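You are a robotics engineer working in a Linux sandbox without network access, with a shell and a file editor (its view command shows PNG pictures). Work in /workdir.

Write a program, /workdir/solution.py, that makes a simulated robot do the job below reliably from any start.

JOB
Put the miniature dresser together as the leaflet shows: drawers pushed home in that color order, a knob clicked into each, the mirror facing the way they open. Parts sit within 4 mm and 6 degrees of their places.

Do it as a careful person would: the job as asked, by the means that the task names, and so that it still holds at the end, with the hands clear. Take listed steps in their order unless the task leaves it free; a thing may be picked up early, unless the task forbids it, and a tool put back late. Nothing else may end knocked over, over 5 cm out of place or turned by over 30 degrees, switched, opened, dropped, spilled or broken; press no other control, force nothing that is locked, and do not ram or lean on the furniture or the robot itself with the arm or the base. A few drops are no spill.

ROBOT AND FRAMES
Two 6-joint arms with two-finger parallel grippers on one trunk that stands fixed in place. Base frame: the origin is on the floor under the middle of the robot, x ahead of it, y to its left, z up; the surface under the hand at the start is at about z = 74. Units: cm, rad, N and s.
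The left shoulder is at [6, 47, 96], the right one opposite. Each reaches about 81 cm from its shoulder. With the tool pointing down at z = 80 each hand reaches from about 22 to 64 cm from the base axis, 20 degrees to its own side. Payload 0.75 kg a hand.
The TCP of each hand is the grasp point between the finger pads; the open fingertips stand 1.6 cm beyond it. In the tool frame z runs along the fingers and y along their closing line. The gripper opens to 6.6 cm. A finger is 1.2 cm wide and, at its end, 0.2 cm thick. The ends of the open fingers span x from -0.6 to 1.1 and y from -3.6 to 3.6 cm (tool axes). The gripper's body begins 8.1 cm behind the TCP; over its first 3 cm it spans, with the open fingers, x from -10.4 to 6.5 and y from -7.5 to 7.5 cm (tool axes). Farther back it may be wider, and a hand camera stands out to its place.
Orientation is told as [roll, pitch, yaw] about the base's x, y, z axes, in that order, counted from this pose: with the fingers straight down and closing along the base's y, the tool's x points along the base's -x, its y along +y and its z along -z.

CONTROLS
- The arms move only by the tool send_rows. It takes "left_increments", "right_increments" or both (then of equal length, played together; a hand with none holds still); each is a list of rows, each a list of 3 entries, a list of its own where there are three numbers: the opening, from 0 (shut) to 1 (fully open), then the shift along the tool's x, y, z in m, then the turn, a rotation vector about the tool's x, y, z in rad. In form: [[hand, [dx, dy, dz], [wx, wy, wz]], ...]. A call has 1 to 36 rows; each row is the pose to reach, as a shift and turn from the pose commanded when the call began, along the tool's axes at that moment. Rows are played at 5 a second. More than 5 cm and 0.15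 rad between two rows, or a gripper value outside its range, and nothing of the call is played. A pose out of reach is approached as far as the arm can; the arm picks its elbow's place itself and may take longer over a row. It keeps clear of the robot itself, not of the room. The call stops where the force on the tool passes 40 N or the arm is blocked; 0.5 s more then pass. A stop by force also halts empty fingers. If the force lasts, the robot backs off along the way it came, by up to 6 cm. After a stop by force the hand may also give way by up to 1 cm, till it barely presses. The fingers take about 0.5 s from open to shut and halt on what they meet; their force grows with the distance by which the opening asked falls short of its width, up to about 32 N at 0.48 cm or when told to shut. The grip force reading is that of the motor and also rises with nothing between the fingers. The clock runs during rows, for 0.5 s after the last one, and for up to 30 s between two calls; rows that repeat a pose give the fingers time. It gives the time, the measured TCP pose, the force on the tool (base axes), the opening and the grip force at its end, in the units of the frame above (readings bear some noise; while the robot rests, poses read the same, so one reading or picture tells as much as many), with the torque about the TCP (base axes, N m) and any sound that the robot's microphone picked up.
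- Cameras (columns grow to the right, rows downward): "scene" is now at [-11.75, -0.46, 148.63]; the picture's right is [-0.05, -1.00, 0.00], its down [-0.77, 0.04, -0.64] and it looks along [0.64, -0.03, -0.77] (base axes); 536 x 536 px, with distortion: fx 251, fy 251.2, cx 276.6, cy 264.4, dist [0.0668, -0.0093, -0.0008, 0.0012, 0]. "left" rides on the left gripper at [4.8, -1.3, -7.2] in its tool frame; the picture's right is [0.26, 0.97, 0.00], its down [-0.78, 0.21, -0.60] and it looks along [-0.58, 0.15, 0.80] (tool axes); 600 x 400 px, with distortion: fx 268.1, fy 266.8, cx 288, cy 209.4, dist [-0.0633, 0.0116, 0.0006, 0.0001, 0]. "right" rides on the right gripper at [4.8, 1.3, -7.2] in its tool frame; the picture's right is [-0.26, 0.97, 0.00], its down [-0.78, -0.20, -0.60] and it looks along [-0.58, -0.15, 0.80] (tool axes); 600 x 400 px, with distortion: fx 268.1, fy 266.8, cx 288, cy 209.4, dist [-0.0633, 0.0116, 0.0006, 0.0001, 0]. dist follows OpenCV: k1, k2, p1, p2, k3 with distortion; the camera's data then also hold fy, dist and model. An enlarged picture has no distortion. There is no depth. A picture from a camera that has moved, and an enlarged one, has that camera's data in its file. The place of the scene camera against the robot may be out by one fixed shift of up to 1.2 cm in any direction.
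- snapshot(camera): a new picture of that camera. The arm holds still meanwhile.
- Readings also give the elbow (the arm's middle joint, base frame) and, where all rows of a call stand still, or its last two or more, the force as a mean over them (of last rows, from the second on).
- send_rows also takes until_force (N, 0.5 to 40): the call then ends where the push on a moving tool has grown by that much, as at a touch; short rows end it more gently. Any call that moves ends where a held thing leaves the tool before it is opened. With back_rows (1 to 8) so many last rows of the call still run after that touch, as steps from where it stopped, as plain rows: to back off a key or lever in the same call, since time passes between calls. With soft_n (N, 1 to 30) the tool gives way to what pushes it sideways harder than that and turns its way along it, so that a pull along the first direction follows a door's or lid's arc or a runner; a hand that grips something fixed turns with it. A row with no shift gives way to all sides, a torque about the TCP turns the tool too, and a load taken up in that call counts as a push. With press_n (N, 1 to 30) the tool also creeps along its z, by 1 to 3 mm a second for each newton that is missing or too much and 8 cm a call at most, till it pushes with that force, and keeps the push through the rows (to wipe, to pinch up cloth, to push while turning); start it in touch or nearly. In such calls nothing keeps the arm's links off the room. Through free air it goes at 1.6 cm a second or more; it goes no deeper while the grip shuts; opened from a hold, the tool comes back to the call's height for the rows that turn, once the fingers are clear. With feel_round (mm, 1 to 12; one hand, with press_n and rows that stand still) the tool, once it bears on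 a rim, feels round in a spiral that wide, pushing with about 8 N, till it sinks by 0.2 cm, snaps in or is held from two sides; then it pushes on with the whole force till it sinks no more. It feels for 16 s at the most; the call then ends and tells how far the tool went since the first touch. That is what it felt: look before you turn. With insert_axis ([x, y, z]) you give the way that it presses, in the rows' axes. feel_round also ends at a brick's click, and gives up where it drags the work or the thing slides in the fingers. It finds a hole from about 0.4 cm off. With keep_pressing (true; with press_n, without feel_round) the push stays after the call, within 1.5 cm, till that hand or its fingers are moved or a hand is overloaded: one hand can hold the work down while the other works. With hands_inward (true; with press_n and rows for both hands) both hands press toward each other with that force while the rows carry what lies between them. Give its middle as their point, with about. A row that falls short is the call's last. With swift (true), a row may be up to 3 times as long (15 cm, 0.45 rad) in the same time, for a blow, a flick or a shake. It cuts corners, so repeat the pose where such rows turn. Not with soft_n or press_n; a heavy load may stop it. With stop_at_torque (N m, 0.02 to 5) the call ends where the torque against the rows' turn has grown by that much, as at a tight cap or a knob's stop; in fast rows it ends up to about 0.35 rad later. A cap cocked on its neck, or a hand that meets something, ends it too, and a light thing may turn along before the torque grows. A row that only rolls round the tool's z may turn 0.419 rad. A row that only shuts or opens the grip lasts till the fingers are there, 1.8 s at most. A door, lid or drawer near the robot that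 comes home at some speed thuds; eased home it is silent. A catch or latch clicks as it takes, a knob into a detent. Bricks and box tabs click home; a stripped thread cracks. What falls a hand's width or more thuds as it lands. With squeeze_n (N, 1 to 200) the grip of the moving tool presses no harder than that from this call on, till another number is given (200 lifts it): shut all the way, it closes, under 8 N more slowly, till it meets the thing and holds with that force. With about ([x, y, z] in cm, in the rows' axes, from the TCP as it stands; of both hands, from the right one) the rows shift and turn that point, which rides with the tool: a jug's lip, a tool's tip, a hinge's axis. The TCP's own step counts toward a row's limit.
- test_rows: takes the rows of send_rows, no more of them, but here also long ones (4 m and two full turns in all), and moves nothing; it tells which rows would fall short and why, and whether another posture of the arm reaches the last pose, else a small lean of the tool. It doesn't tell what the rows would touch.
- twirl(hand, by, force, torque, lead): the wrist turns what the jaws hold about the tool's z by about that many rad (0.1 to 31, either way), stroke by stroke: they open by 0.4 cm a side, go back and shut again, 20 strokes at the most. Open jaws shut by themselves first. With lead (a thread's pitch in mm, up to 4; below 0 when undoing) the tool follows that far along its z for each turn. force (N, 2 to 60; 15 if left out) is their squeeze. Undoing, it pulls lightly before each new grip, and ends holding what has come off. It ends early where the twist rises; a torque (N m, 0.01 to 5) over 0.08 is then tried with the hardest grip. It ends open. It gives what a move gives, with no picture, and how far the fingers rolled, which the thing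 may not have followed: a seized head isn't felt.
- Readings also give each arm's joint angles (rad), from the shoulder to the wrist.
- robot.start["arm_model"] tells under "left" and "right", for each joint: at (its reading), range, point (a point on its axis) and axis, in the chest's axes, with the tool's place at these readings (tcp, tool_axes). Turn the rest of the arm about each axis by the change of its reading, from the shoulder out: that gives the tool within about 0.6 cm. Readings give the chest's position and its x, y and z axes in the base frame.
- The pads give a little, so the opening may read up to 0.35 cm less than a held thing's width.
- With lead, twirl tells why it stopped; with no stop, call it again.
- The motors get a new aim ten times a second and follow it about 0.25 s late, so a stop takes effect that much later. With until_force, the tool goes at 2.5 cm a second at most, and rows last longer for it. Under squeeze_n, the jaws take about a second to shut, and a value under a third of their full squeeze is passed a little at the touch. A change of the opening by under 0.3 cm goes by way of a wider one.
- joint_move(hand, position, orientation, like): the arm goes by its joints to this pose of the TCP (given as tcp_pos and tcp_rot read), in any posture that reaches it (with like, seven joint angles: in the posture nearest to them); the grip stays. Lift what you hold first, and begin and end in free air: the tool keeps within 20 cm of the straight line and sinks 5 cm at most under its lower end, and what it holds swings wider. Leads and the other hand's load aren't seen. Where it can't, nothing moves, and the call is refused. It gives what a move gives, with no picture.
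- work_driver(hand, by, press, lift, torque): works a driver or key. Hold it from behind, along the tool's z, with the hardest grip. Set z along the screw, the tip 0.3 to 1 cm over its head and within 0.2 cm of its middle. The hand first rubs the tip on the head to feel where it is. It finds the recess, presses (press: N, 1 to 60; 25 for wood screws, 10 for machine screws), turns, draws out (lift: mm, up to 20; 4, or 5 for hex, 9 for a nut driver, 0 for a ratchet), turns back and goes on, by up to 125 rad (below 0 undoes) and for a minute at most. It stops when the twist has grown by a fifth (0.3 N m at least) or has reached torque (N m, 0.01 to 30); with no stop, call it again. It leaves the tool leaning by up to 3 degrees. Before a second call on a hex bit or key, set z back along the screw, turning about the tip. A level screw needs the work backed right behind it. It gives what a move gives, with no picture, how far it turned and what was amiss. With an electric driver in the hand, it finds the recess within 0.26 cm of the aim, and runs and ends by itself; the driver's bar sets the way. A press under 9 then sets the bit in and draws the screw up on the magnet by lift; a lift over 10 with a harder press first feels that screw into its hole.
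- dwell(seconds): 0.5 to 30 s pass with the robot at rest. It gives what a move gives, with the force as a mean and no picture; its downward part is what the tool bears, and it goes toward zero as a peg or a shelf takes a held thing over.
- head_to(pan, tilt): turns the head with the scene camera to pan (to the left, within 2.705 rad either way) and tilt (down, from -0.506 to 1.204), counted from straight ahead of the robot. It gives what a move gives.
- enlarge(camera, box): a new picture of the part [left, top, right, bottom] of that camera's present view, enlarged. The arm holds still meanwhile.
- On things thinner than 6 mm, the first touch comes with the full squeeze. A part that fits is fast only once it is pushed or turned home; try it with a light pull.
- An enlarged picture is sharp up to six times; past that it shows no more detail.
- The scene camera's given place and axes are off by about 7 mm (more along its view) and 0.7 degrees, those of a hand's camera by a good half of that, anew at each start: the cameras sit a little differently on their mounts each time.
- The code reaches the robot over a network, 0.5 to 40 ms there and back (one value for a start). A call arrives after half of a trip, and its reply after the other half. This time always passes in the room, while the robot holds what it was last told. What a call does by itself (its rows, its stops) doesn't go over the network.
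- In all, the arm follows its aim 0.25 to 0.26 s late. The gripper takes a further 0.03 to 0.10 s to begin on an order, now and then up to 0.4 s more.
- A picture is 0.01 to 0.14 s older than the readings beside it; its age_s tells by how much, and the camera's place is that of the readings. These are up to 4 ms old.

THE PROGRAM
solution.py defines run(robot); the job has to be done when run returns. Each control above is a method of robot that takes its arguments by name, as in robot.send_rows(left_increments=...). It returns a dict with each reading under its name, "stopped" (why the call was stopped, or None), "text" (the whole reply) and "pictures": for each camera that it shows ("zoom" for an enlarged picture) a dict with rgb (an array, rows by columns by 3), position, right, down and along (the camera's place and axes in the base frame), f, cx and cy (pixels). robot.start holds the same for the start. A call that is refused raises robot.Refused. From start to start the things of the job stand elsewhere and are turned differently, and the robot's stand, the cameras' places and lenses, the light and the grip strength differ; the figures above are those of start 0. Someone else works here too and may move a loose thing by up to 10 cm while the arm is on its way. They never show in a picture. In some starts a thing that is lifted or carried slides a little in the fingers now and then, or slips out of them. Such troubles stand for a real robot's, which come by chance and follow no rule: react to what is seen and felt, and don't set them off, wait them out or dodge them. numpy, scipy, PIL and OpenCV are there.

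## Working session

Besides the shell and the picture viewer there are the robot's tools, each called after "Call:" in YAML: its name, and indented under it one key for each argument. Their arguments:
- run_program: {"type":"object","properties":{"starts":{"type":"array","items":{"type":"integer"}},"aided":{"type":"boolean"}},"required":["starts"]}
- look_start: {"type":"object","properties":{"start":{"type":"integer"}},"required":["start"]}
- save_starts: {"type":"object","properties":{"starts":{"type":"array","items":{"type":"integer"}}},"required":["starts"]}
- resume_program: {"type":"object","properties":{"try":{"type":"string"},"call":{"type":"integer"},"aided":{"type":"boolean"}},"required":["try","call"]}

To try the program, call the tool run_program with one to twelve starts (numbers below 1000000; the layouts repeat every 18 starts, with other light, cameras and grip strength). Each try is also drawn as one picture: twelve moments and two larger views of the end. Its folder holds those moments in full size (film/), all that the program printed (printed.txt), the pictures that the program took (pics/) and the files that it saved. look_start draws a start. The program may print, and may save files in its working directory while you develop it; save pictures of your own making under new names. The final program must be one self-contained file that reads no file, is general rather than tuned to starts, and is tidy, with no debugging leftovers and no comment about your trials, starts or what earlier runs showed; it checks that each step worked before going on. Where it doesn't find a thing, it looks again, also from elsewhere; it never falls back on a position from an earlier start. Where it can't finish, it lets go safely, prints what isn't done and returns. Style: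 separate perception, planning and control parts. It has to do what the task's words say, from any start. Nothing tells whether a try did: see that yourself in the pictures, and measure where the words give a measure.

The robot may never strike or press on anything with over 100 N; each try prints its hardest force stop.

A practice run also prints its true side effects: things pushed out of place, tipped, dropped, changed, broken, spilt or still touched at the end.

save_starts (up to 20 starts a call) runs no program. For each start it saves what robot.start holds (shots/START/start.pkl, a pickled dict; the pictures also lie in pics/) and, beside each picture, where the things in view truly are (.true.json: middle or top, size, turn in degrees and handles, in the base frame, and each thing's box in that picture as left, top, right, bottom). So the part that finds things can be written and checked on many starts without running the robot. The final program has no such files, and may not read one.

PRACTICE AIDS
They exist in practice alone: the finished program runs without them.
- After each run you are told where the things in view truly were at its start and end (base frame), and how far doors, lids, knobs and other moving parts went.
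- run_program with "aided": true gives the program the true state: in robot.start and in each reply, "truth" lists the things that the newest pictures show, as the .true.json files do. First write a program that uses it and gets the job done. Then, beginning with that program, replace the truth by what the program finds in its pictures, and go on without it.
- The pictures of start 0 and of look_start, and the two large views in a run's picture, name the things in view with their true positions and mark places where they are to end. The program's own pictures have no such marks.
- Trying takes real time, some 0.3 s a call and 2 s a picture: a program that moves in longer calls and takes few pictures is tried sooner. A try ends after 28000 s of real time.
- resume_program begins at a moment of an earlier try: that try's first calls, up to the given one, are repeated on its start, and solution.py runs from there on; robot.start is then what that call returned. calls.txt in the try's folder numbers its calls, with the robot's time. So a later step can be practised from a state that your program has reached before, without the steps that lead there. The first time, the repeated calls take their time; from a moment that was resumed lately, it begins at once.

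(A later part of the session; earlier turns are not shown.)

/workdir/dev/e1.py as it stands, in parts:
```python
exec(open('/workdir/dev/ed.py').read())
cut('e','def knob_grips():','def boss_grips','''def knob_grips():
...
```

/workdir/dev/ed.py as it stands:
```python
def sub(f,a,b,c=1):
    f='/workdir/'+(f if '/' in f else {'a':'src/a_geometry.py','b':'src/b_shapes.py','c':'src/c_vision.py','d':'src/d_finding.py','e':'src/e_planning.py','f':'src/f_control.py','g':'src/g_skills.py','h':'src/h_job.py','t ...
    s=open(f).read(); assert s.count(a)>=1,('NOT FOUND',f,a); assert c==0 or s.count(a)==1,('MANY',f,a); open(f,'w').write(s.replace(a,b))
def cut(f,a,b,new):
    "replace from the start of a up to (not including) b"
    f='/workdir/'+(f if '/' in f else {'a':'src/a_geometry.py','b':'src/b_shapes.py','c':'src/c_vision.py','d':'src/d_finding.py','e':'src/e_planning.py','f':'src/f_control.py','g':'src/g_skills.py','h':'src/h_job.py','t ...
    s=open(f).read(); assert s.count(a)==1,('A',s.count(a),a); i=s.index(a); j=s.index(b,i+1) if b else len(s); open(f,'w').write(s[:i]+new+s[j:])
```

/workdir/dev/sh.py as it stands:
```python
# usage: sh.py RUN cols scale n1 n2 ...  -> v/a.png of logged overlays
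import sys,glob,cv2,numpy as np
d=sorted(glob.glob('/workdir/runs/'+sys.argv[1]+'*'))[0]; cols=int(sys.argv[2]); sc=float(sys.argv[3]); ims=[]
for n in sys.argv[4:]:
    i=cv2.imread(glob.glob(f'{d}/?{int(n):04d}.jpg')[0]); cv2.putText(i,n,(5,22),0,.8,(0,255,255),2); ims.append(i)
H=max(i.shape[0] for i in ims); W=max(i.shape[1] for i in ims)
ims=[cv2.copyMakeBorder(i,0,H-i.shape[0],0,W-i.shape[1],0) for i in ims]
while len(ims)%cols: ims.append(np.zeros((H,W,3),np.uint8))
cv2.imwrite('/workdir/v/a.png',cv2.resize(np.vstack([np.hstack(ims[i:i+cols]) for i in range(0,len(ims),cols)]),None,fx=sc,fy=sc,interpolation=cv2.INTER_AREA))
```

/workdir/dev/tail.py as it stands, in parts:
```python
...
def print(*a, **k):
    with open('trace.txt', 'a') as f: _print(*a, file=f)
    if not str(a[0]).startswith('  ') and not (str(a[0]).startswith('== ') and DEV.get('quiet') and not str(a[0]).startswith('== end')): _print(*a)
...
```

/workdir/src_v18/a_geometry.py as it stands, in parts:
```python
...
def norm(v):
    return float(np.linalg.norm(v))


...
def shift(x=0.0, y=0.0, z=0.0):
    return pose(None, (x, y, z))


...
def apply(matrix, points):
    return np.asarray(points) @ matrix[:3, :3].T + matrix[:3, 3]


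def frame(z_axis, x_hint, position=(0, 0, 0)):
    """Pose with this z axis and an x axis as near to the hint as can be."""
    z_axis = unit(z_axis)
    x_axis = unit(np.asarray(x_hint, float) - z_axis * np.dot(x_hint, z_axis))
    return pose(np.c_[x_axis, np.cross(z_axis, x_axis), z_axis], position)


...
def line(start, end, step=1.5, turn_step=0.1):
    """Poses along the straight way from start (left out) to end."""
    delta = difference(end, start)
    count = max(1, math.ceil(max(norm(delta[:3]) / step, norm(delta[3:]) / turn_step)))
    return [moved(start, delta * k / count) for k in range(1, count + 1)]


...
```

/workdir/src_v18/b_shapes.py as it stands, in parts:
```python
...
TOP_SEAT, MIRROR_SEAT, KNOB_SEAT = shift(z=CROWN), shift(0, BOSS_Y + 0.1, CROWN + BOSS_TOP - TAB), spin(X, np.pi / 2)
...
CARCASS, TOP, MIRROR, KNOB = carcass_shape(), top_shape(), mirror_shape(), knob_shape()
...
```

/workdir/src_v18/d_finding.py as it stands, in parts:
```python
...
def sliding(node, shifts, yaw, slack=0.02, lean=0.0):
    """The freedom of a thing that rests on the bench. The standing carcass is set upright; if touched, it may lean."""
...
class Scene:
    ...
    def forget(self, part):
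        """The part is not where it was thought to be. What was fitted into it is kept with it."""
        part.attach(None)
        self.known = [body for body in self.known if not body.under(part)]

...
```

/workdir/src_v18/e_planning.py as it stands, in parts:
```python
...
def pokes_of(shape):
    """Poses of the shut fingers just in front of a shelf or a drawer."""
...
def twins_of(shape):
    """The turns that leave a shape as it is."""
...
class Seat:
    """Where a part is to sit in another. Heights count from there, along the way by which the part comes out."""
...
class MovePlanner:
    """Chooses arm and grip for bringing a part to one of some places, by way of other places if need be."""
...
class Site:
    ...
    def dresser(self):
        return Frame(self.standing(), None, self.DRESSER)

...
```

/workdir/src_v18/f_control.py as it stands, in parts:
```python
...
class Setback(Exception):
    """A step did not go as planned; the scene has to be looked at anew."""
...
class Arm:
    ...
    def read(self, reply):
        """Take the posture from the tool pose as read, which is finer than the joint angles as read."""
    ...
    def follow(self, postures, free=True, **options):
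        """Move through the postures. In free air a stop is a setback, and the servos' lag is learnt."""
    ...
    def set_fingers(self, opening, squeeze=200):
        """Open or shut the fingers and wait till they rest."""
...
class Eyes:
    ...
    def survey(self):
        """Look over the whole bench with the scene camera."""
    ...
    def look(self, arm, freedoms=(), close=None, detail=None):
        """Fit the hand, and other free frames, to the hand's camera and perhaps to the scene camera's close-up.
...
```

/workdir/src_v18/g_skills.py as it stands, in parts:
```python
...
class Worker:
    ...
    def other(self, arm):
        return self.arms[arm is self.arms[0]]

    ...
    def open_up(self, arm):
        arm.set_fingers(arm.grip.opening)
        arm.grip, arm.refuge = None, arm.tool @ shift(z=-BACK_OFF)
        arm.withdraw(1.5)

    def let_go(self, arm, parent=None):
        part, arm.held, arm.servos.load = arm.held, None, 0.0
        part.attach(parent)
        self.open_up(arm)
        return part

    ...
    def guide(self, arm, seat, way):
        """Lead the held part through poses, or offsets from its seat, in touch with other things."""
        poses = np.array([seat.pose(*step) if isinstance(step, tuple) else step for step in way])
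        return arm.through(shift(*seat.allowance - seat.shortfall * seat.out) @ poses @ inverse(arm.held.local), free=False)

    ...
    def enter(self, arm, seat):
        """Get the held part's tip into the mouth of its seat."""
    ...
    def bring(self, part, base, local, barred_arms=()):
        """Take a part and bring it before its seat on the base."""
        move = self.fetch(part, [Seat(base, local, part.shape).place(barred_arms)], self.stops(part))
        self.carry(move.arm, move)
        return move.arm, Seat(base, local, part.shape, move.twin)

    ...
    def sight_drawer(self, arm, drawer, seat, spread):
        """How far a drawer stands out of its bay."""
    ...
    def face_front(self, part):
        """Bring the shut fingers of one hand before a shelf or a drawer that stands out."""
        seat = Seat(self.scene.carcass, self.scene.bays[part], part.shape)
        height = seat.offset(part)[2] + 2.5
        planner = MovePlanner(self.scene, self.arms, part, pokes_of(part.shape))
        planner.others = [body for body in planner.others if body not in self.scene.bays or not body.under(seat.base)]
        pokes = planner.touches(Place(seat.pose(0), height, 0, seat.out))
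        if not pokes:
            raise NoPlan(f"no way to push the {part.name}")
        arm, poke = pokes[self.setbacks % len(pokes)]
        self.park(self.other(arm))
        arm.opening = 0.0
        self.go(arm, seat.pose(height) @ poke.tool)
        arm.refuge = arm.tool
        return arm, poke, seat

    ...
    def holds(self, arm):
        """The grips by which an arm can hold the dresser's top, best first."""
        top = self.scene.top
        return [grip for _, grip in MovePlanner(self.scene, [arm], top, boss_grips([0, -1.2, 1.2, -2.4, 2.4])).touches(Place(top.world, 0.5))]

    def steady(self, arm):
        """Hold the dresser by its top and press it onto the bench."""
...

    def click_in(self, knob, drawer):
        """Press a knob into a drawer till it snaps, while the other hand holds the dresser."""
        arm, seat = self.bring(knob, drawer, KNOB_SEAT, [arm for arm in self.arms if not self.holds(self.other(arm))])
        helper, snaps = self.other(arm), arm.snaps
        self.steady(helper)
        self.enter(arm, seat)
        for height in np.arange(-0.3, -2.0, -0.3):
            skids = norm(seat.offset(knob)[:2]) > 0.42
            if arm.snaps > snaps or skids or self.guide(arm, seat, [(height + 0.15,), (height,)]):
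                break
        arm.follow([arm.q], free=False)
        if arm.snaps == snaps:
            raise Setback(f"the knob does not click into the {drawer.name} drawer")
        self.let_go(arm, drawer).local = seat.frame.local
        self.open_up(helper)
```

View /workdir/v/a.png

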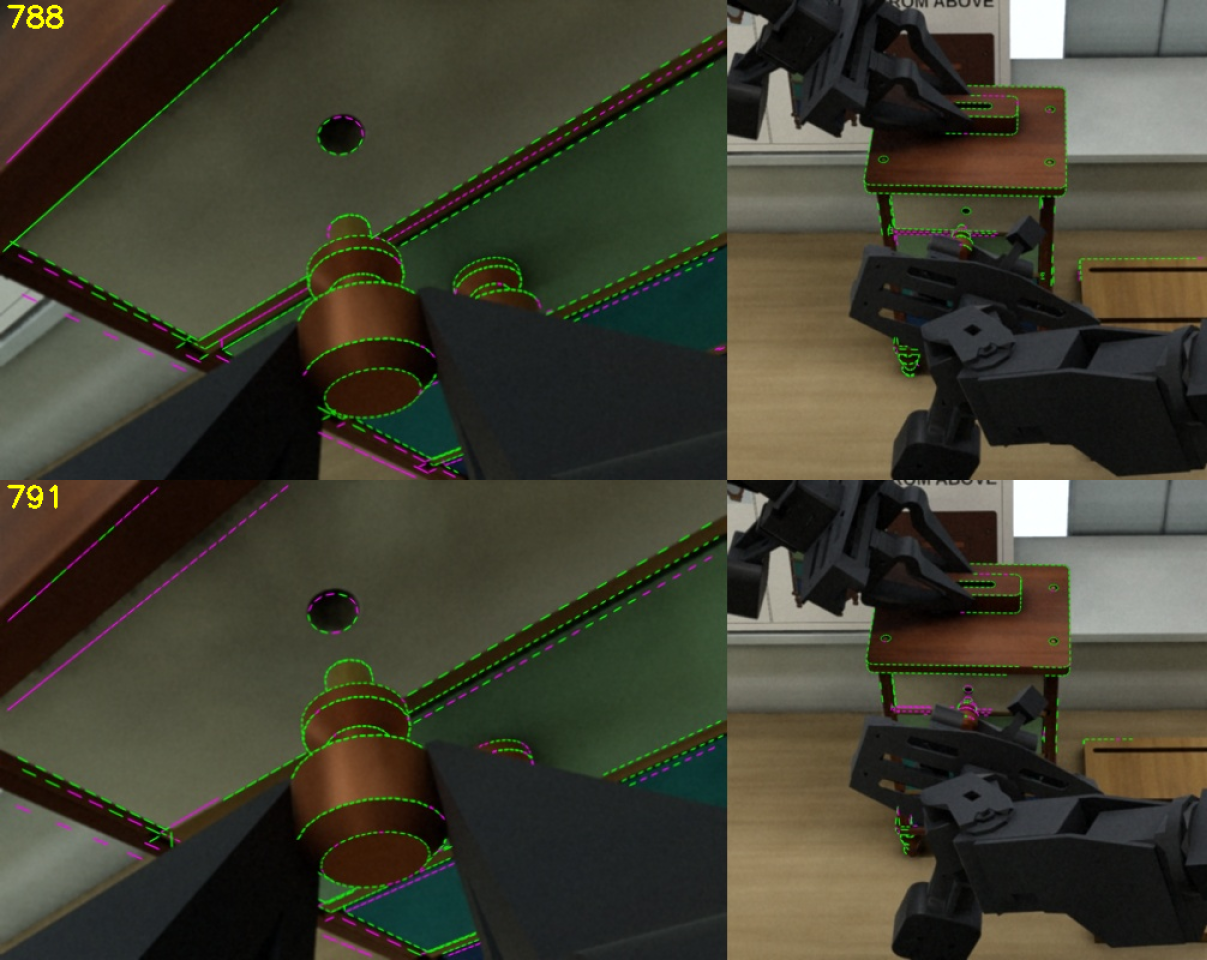

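```bash
cd /workdir && grep -l "does not click" runs/03[0-5]_*/trace.txt; for f in $(grep -l "does not click" runs/03[0-4]_*/trace.txt); do echo $f; grep -B12 -A3 -m1 "does not click" $f | cut -c1-130; done; python - <<'EOF'
import glob,re
import numpy as np
H=[];N=[];LAT=[]
for f in sorted(glob.glob('/workdir/runs/03[2345]_*/trace.txt')):
    s=open(f).read()
    for blk in re.findall(r"== \d+ fit the \w+ drawer's knob.*?(?===|\Z)",s,re.S):
        L=blk.split('\n')
        k=[i for i,l in enumerate(L) if 'heard: snap' in l]
        if not k: continue
        g=[[float(x) for x in re.findall(r'-?\d+\.\d*',l)] for l in L[:k[0]+2] if ' guide ' in l]
        H.append(g[-1][2]); LAT.append(max(np.hypot(*x[:2]) for x in g[-3:] if x[2]<0.6))
        N.append(sum(1 for x in g if x[2]<0.6))
print(len(H),'height at snap',np.percentile(H,[0,5,50,95,100]),'lat',np.percentile(LAT,[50,90,97,100]),'calls',np.bincount(N))
EOF
```

```text
runs/033_start88/trace.txt
runs/033_start93/trace.txt
runs/035_start112/trace.txt
runs/033_start88/trace.txt
   #490 guide [-0.07 -0.07  0.85 -0.22 -0.17 -0.04] [-5.2, -9.9, 3.2] w1.52
   #491 guide [-0.19  0.12  1.53 -0.24  0.11  0.14] [4.3, 10.0, -7.0] w1.52
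   #492 guide [ 0.01  0.1   0.85 -0.21 -0.15 -0.16] [-3.7, -10.1, 3.5] w1.55
   #493 guide [-0.16  0.01  1.53 -0.11 -0.07 -0.05] [5.1, 10.6, -7.8] w1.52
   #494 guide [ 0.01  0.    0.88 -0.25 -0.32  0.16] [-3.2, -10.7, 3.0] w1.52
   #495 guide [ 0.27  0.09  0.49 -0.24 -0.44  0.02] [-7.4, -11.4, 4.4] w1.52
   #496 guide [ 0.44  0.11  0.48  0.07 -0.76  0.35] [-8.3, -12.0, 4.7] w1.55
   #497 guide [ 0.65  0.12  0.44  0.15 -0.86  0.07] [-10.0, -13.4, 3.8] w1.55
   #498 guide [ 0.81  0.16  0.36  0.27 -0.95 -0.01] [-10.2, -11.0, 4.6] w1.55
   #499 guide [ 1.09  0.19  0.17  0.15 -1.48  0.14] [-11.9, -12.4, 4.7] w1.55
   #500 guide [ 1.25  0.25  0.14  0.28 -1.91  0.08] [-11.7, -10.5, 4.1] w1.55
   #501 guide [ 1.37  0.24 -0.04  0.36 -1.87  0.25] [-12.8, -11.0, 3.7] w1.55
fit the teal drawer's knob: the knob does not click into the teal drawer
== 17 fit the teal drawer's knob  #502 t=879 real=1737 c51
   #503 fingers (4.2,) -> 4.22
   #513 front []
runs/033_start93/trace.txt
   #609 guide [ 0.11 -0.03  1.01 -0.18 -0.09 -0.36] [-4.0, -10.0, 1.4] w1.55
   #610 guide [-0.2  -0.    1.57 -0.39 -0.14 -0.18] [4.9, 11.1, -3.8] w1.55
   #611 guide [-0.21  0.02  1.03 -0.11  0.03 -0.04] [-3.9, -8.5, 1.1] w1.55
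   #612 guide [-0.08 -0.12  1.53 -0.21  0.11 -0.32] [4.2, 11.6, -6.4] w1.55
   #613 guide [ 0.07 -0.01  1.02  0.1  -0.28 -0.41] [-3.3, -7.7, 1.1] w1.55
   #614 guide [ 0.19 -0.02  0.49 -0.04 -0.18 -0.37] [-6.7, -11.7, 2.6] w1.55
   #615 guide [ 0.48  0.15  0.46  0.46 -0.84 -0.08] [-8.0, -12.0, 1.1] w1.55
   #616 guide [ 0.55  0.18  0.43  0.47 -0.97 -0.49] [-7.7, -7.9, 2.3] w1.55
   #617 guide [ 0.64  0.21  0.39  0.57 -1.01 -0.46] [-9.2, -8.7, 2.6] w1.55
   #618 guide [ 0.7   0.25  0.33  0.48 -1.22 -0.23] [-10.2, -13.2, 2.4] w1.55
   #619 guide [ 0.8   0.3   0.29  0.58 -1.48 -0.23] [-12.0, -11.1, 3.0] w1.55
   #620 guide [ 0.95  0.37  0.03  0.92 -1.58 -0.24] [-12.1, -12.0, 1.7] w1.55
fit the cream drawer's knob: the knob does not click into the cream drawer
== 19 fit the cream drawer's knob  #621 t=1040 real=2037 c50
   #622 fingers (4.2,) -> 4.22
   #632 front []
173 height at snap [-0.49 -0.31 -0.14  0.    0.06] lat [0.15297059 0.25957363 0.29630657 0.36013886] calls [  0   0  25 113  32   2   1]
```

```bash
cd /workdir && cat dev/build.py; grep -n "def run" -A42 dev/tail.py | head -90; ls dev/exp* dev/x*.py 2>/dev/null | tail -5; grep -n "def loads" -B12 -A12 dev/tail.py; sed -n 803,808p runs/035_start112/calls.txt
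```

```text
# usage: build.py final | build.py [stop=N] [from=RUN:STEP] [exp=file]
import sys,glob,base64,pickle
src=''.join(open(f).read() for f in sorted(glob.glob('/workdir/src/*.py')))
if sys.argv[1:]!=['final']:
    o=dict(a.split('=') for a in sys.argv[1:]); DEV={'quiet':1}
    if 'stop' in o: DEV['stop']=int(o['stop'])
    if 'from' in o:
        r,k=o['from'].split(':'); d=glob.glob('/workdir/runs/'+r+'*')[0]; b=open(f'{d}/c{int(k):02d}.pk','rb').read()
        DEV.update(state=base64.b64encode(b).decode(),first=int(o.get('first',k))); print('resume',d.split('/')[-1],'call',pickle.loads(b)[0])
    src+=open('/workdir/dev/tail.py').read()+'DEV = %r\n'%DEV
    if 'exp' in o: src+=open(o['exp']).read()
compile(src,'solution.py','exec'); open('/workdir/solution.py','w').write(src)
121:def run(robot):
122-    global _ROBOT, _JOB
123-    if DEV.get('state'):
124-        n, blob = pickle.loads(base64.b64decode(DEV['state'])); _ROBOT = Proxy(robot, n); _JOB = loads(blob)
125-    else:
126-        _ROBOT = Proxy(robot); _JOB = Job(_ROBOT)
127-    t0 = time.time()
128-    try:
129-        if 'experiment' in _G: return experiment(_JOB)
130-        attempt = Job.attempt
131-        def logged(job, name, step):
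132-            i = [n for n, _, _ in job.steps()].index(name)
133-            if i >= DEV.get('stop', 99) or time.time() - t0 > DEV.get('limit', 6000): raise KeyboardInterrupt
134-            if not job.worker.setbacks: checkpoint(job, i)
135-            else: checkpoint(job, 50 + len(_FAILS)); _FAILS.append(i)
136-            print('== %d %s  #%d t=%.0f real=%.0f%s' % (i, name, _ROBOT.n, _ROBOT.t, time.time() - t0, ' c%d' % (49 + len(_FAILS)) if job.worker.setbacks else ''))
137-            attempt(job, name, step)
138-        Job.attempt = logged
139-        _JOB.run()
140-    except KeyboardInterrupt:
141-        pass
142-    except Exception:
143-        print(traceback.format_exc(limit=-4)[-900:])
144-    finally:
145-        checkpoint(_JOB, 99); print('== end #%d t=%.0f real=%.0f' % (_ROBOT.n, _ROBOT.t, time.time() - t0))
dev/x3.py
dev/x40.py
dev/x41.py
dev/x70.py
dev/x80.py
15-    for i, v in enumerate(DRAWERS): d[id(v)] = 'DRAWERS[%d]' % i
16-    for i, v in FINGERS.items(): d[id(v)] = 'FINGERS[%d]' % i
17-    return d
18-def dumps(obj, pictures=False):
19-    ids = _ids()
20-    class P(pickle.Pickler):
21-        def persistent_id(self, o):
22-            if isinstance(o, Proxy): return '_ROBOT'
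23-            if not pictures and isinstance(o, np.ndarray) and o.ndim == 3 and o.dtype == np.uint8 and o.shape[0] > 100: return 'np.zeros(%s,np.uint8)' % (o.shape,)
24-            if isinstance(o, View): return 'None'
25-            return ids.get(id(o))
26-    f = io.BytesIO(); P(f).dump(obj); return zlib.compress(f.getvalue(), 1)
27:def loads(b):
28-    class U(pickle.Unpickler):
29-        def persistent_load(self, k): return eval(k, _G)
30-    return U(io.BytesIO(zlib.decompress(b))).load()
31-_ROBOT = None
32-
33-class Proxy:
34-    def __init__(s, robot, n=0):
35-        s.robot, s.n, s.start, s.Refused, s.t, s.truth, s.pics, s.log = robot, n, robot.start, robot.Refused, 0, None, 0, []
36-    def __getattr__(s, name):
37-        def call(**k):
38-            r = getattr(s.robot, name)(**k); s.n += 1; s.t = r.get('t', s.t); s.last = r
39-            if r.get('truth'): s.truth = r['truth']
803 1399.9 s send_rows
804 1401.0 s send_rows
805 1402.2 s send_rows
806 1403.1 s send_rows
807 1404.0 s send_rows
808 1405.6 s send_rows
```

```bash
cd /workdir && cat > /tmp/e3.py <<'EOF'
exec(open('/workdir/dev/ed.py').read())
cut('g','    def click_in(self, knob, drawer):',None,'''    def press_knob(self, arm, seat, snaps):
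        """Push the held knob on till there are more snaps than these, or till it skids off over the drawer's front."""
        for height in np.arange(-0.3, -2.0, -0.3):
            offset = seat.offset(arm.held)
            skids = norm(offset[:2]) > 0.42 and offset[2] > 0
            if arm.snaps > snaps or skids or self.guide(arm, seat, [(height + 0.15,), (height,)]):
                break
        arm.follow([arm.q], free=False)

    def peg_sticks(self, arm, seat, drawer):
        """Draw the held knob back. Unless the drawer is seen to stay, the peg counts as stuck and both are pushed back."""
        start, bay = arm.held.world, Seat(seat.base, self.scene.bays[drawer], drawer.shape)
        self.guide(arm, seat, line(start, shift(*(2.8 * seat.out)) @ start, 0.5))
        with suppress(Setback):
            if self.sight_drawer(arm, drawer, bay, 0.4) < 1.0:
                return False
        drawer.local = bay.frame.local
        self.guide(arm, seat, line(arm.held.world, start, 0.3))
        return True

    def click_in(self, knob, drawer):
        """Press a knob into a drawer till it snaps, while the other hand holds the dresser.

        A knob that sticks halfway is gripped anew, so that it can right itself, and pressed again.
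        """
        arm, seat = self.bring(knob, drawer, KNOB_SEAT, [arm for arm in self.arms if not self.holds(self.other(arm))])
        helper, snaps = self.other(arm), arm.snaps
        self.steady(helper)
        self.enter(arm, seat)
        self.press_knob(arm, seat, snaps)
        if arm.snaps == snaps and self.peg_sticks(arm, seat, drawer):
            arm.set_fingers(arm.pinched + 0.6)
            arm.set_fingers(0)
            self.press_knob(arm, seat, snaps)
            if arm.snaps == snaps:
                self.scene.forget(self.let_go(arm))
        if arm.snaps == snaps:
            raise Setback(f"the knob does not click into the {drawer.name} drawer")
        self.let_go(arm, drawer).local = seat.frame.local
        self.open_up(helper)
''')
sub('g','''        planner = MovePlanner(self.scene, self.arms, part, pokes_of(part.shape))
''','''        planner = MovePlanner(self.scene, [arm for arm in self.arms if not arm.held], part, pokes_of(part.shape))
''')
EOF
python /tmp/e3.py && cat > dev/x90.py <<'EOF'

def experiment(job):
    w=job.worker; S=job.scene; arm=w.arms[1]; helper=w.arms[0]; drawer=S.drawers[0]; knob=arm.held
    twins=twins_of(KNOB)
    seat=min((Seat(drawer,KNOB_SEAT,KNOB,t) for t in twins),key=lambda s:norm(s.offset(knob)[3:]))
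    snaps=arm.snaps
    print('offset',seat.offset(knob).round(2))
    st=w.peg_sticks(arm,seat,drawer); print('sticks',st)
    if st:
        arm.set_fingers(arm.pinched+0.6); arm.set_fingers(0)
        w.press_knob(arm,seat,snaps)
        print('snaps',arm.snaps-snaps)
        w.let_go(arm,drawer).local=seat.frame.local
        w.eyes.look(arm,[sliding(S.carcass,0.3,2)],apply(S.carcass.world,CARCASS.hull))
    w.open_up(helper); w.survey()
EOF
python dev/build.py from=035_start112:53 exp=dev/x90.py
```

```text
resume 035_start112 call 806
```

Call:
resume_program:
  try: "035_start112"
  call: 806

```text
start 112: the program ran to its end; ended at 1444 s after 25 calls; force stops 0; side effects: none; picture: runs/036_start112/film.png
truly, at the start (base frame, cm): miniature dresser middle [44.7, 0.5, 85.7], turned 92.0 degrees; shelf board middle [40.0, -13.7, 78.6], turned -90.0 degrees; shelf board middle [46.0, -13.7, 78.6], turned -90.0 degrees; shelf board middle [52.0, -13.7, 78.6], turned -90.0 degrees; dresser top middle [49.5, -28.4, 75.2], turned 0.0 degrees; oval mirror middle [34.0, -13.7, 78.3], turned -90.0 degrees; blue drawer middle [35.9, 16.8, 78.4], turned -178.0 degrees; teal drawer middle [46.0, 25.5, 78.4], turned 81.0 degrees; green drawer middle [34.9, 33.1, 78.4], turned -125.0 degrees; cream drawer middle [51.6, 11.8, 78.4], turned -171.0 degrees; copper knob middle [30.3, 9.9, 75.4], turned 65.0 degrees; copper knob middle [28.1, -31.6, 75.4], turned -76.0 degrees; copper knob middle [32.5, -2.6, 75.4], turned 136.0 degrees; leaflet middle [64.2, 20.3, 99.5], turned -90.0 degrees; door key middle [36.3, 42.5, 77.5], turned -90.0 degrees
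truly, at the end (base frame, cm): miniature dresser middle [46.3, 2.6, 85.7], turned -92.0 degrees; shelf board middle [46.0, 2.6, 82.7], turned -92.0 degrees; shelf board middle [45.9, 2.7, 87.4], turned -92.0 degrees; shelf board middle [45.9, 2.7, 92.1], turned -92.0 degrees; dresser top middle [46.2, 2.6, 97.8], turned -92.0 degrees; oval mirror middle [34.0, -13.7, 78.3], turned -90.0 degrees; blue drawer middle [46.0, 2.6, 80.3], turned -92.0 degrees; teal drawer middle [46.0, 2.7, 85.0], turned -92.0 degrees; green drawer middle [45.9, 2.7, 89.7], turned -92.0 degrees; cream drawer middle [46.0, 2.7, 94.4], turned -92.0 degrees; copper knob middle [40.9, 2.9, 85.0], turned 88.0 degrees; copper knob middle [41.0, 2.8, 80.3], turned -92.0 degrees; copper knob middle [40.9, 2.9, 89.7], turned -92.0 degrees; copper knob middle [38.8, 5.2, 74.8], turned -90.0 degrees; door key middle [36.3, 42.5, 77.5], turned -90.0 degrees; red t-shirt middle [36.6, -52.8, 77.4], its own corners (two of the hem, then the upper outer ends) [[27.8, -49.4, 74.2], [37.8, -62.1, 74.1], [40.2, -54.5, 74.1], [32.6, -44.3, 74.1]], the middle of its top edge [43.5, -48.3, 75.0], 21% lying open
offset [-0.32 -0.22 -0.5  -0.01  0.01  0.01]
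sticks True
snaps 0
== end #831 t=1444 real=108
```

```bash
cd /workdir && cut -c1-170 runs/036_start112/trace.txt | head -30; n=$(ls runs/036_start112/l0*.jpg | head -1 | grep -o '[0-9]\{4\}.jpg' | cut -c2-4); python dev/sh.py 036_start112 1 1.2 $n
```

```text
offset [-0.32 -0.22 -0.5  -0.01  0.01  0.01]
   #807 guide [-0.13 -0.24  2.23 -0.23  0.52  0.05] [4.6, 13.5, -4.6] w1.56
   #809 look r 0.72/399 0.83/239 hand 0.17 0.4 | cream q0.77 2.62 4.5 | carcass q0.81 0.12 0.7  5.9s WIDE
   #810 guide [-0.44 -0.47  0.86 -0.9   0.65  0.41] [-11.5, -18.2, 1.4] w1.56
sticks True
   #811 TEXT heard: thud
   #811 fingers (2.16,) -> 2.15
   #812 fingers (0,) -> 0.00
   #813 guide [ 0.08 -0.08 -0.48  0.19 -0.15  0.52] [-2.3, -9.0, -1.8] w0.00
   #814 guide [ 0.02 -0.09 -0.47  0.1  -0.02  0.23] [-2.7, -4.3, 0.1] w0.00
   #815 guide [ 0.03 -0.06 -0.77 -0.14  0.16  0.5 ] [-5.3, -9.0, -0.6] w0.00
   #816 guide [-0.13 -0.08 -0.92 -0.21  0.31  0.27] [-7.0, -13.5, 0.5] w0.00
   #817 guide [-0.21 -0.23 -0.94 -0.31  0.32  0.18] [-7.6, -11.8, -0.4] w0.00
   #818 guide [-0.28 -0.21 -1.   -0.35  0.25  0.18] [-10.9, -18.0, 1.8] w0.00
snaps 0
   #820 fingers (3.0,) -> 3.00
   #823 look r 0.59/421 0.74/195 hand 0.09 0.2 | carcass q0.52 0.37 0.2  8.4s 
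   #824 fingers (4.2,) -> 4.21
   #831 front []
   #831 survey missing [] moved [] 5.4s
== end #831 t=1444 real=108
```

View /workdir/v/a.png

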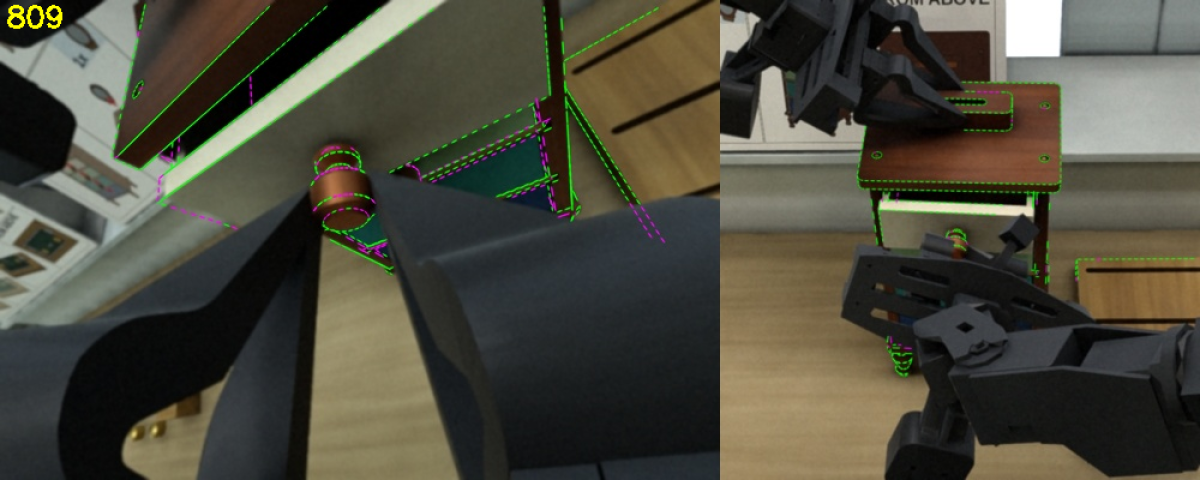

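```bash
cd /workdir && cat > /tmp/e4.py <<'EOF'
exec(open('/workdir/dev/ed.py').read())
cut('g','    def press_knob(self, arm, seat, snaps):','    def peg_sticks','')
cut('g','    def click_in(self, knob, drawer):',None,'''    def click_in(self, knob, drawer):
        """Press a knob into a drawer till it snaps, while the other hand holds the dresser.

        A knob that jams halfway is let go, since carrying it off would pull the dresser over.
        """
        arm, seat = self.bring(knob, drawer, KNOB_SEAT, [arm for arm in self.arms if not self.holds(self.other(arm))])
        helper, snaps = self.other(arm), arm.snaps
        self.steady(helper)
        self.enter(arm, seat)
        for height in np.arange(-0.3, -2.0, -0.3):
            offset = seat.offset(knob)
            skids = norm(offset[:2]) > 0.42 and offset[2] > 0
            if arm.snaps > snaps or skids or self.guide(arm, seat, [(height + 0.15,), (height,)]):
                break
        arm.follow([arm.q], free=False)
        jammed = arm.snaps == snaps and self.peg_sticks(arm, seat, drawer)
        if arm.snaps == snaps:
            if jammed:
                self.scene.forget(self.let_go(arm))
            raise Setback(f"the knob does not click into the {drawer.name} drawer")
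        self.let_go(arm, drawer).local = seat.frame.local
        self.open_up(helper)
''')
EOF
python /tmp/e4.py && rm -rf src_v19 && cp -r src src_v19 && python dev/build.py final && OMP_NUM_THREADS=1 timeout 100 python dev/dry.py 16 | tail -n 2 | cut -c1-200; python dev/build.py final; wc -l solution.py; grep -n "open(\|pickle\|DEV\|truth\|imwrite" solution.py; tail -n 4 solution.py; python -c "import solution"
```

```text
The dresser is together.
16 site 21.0 -1.0 caR[-1.9,9.2] shR shR shR crR caR[-1.5,10.0] toR crR grL teLw0.5 blLw0.5 knR knR knR knR miR rows 2620 42s
2951 solution.py


def run(robot):
    Job(robot).run()
```

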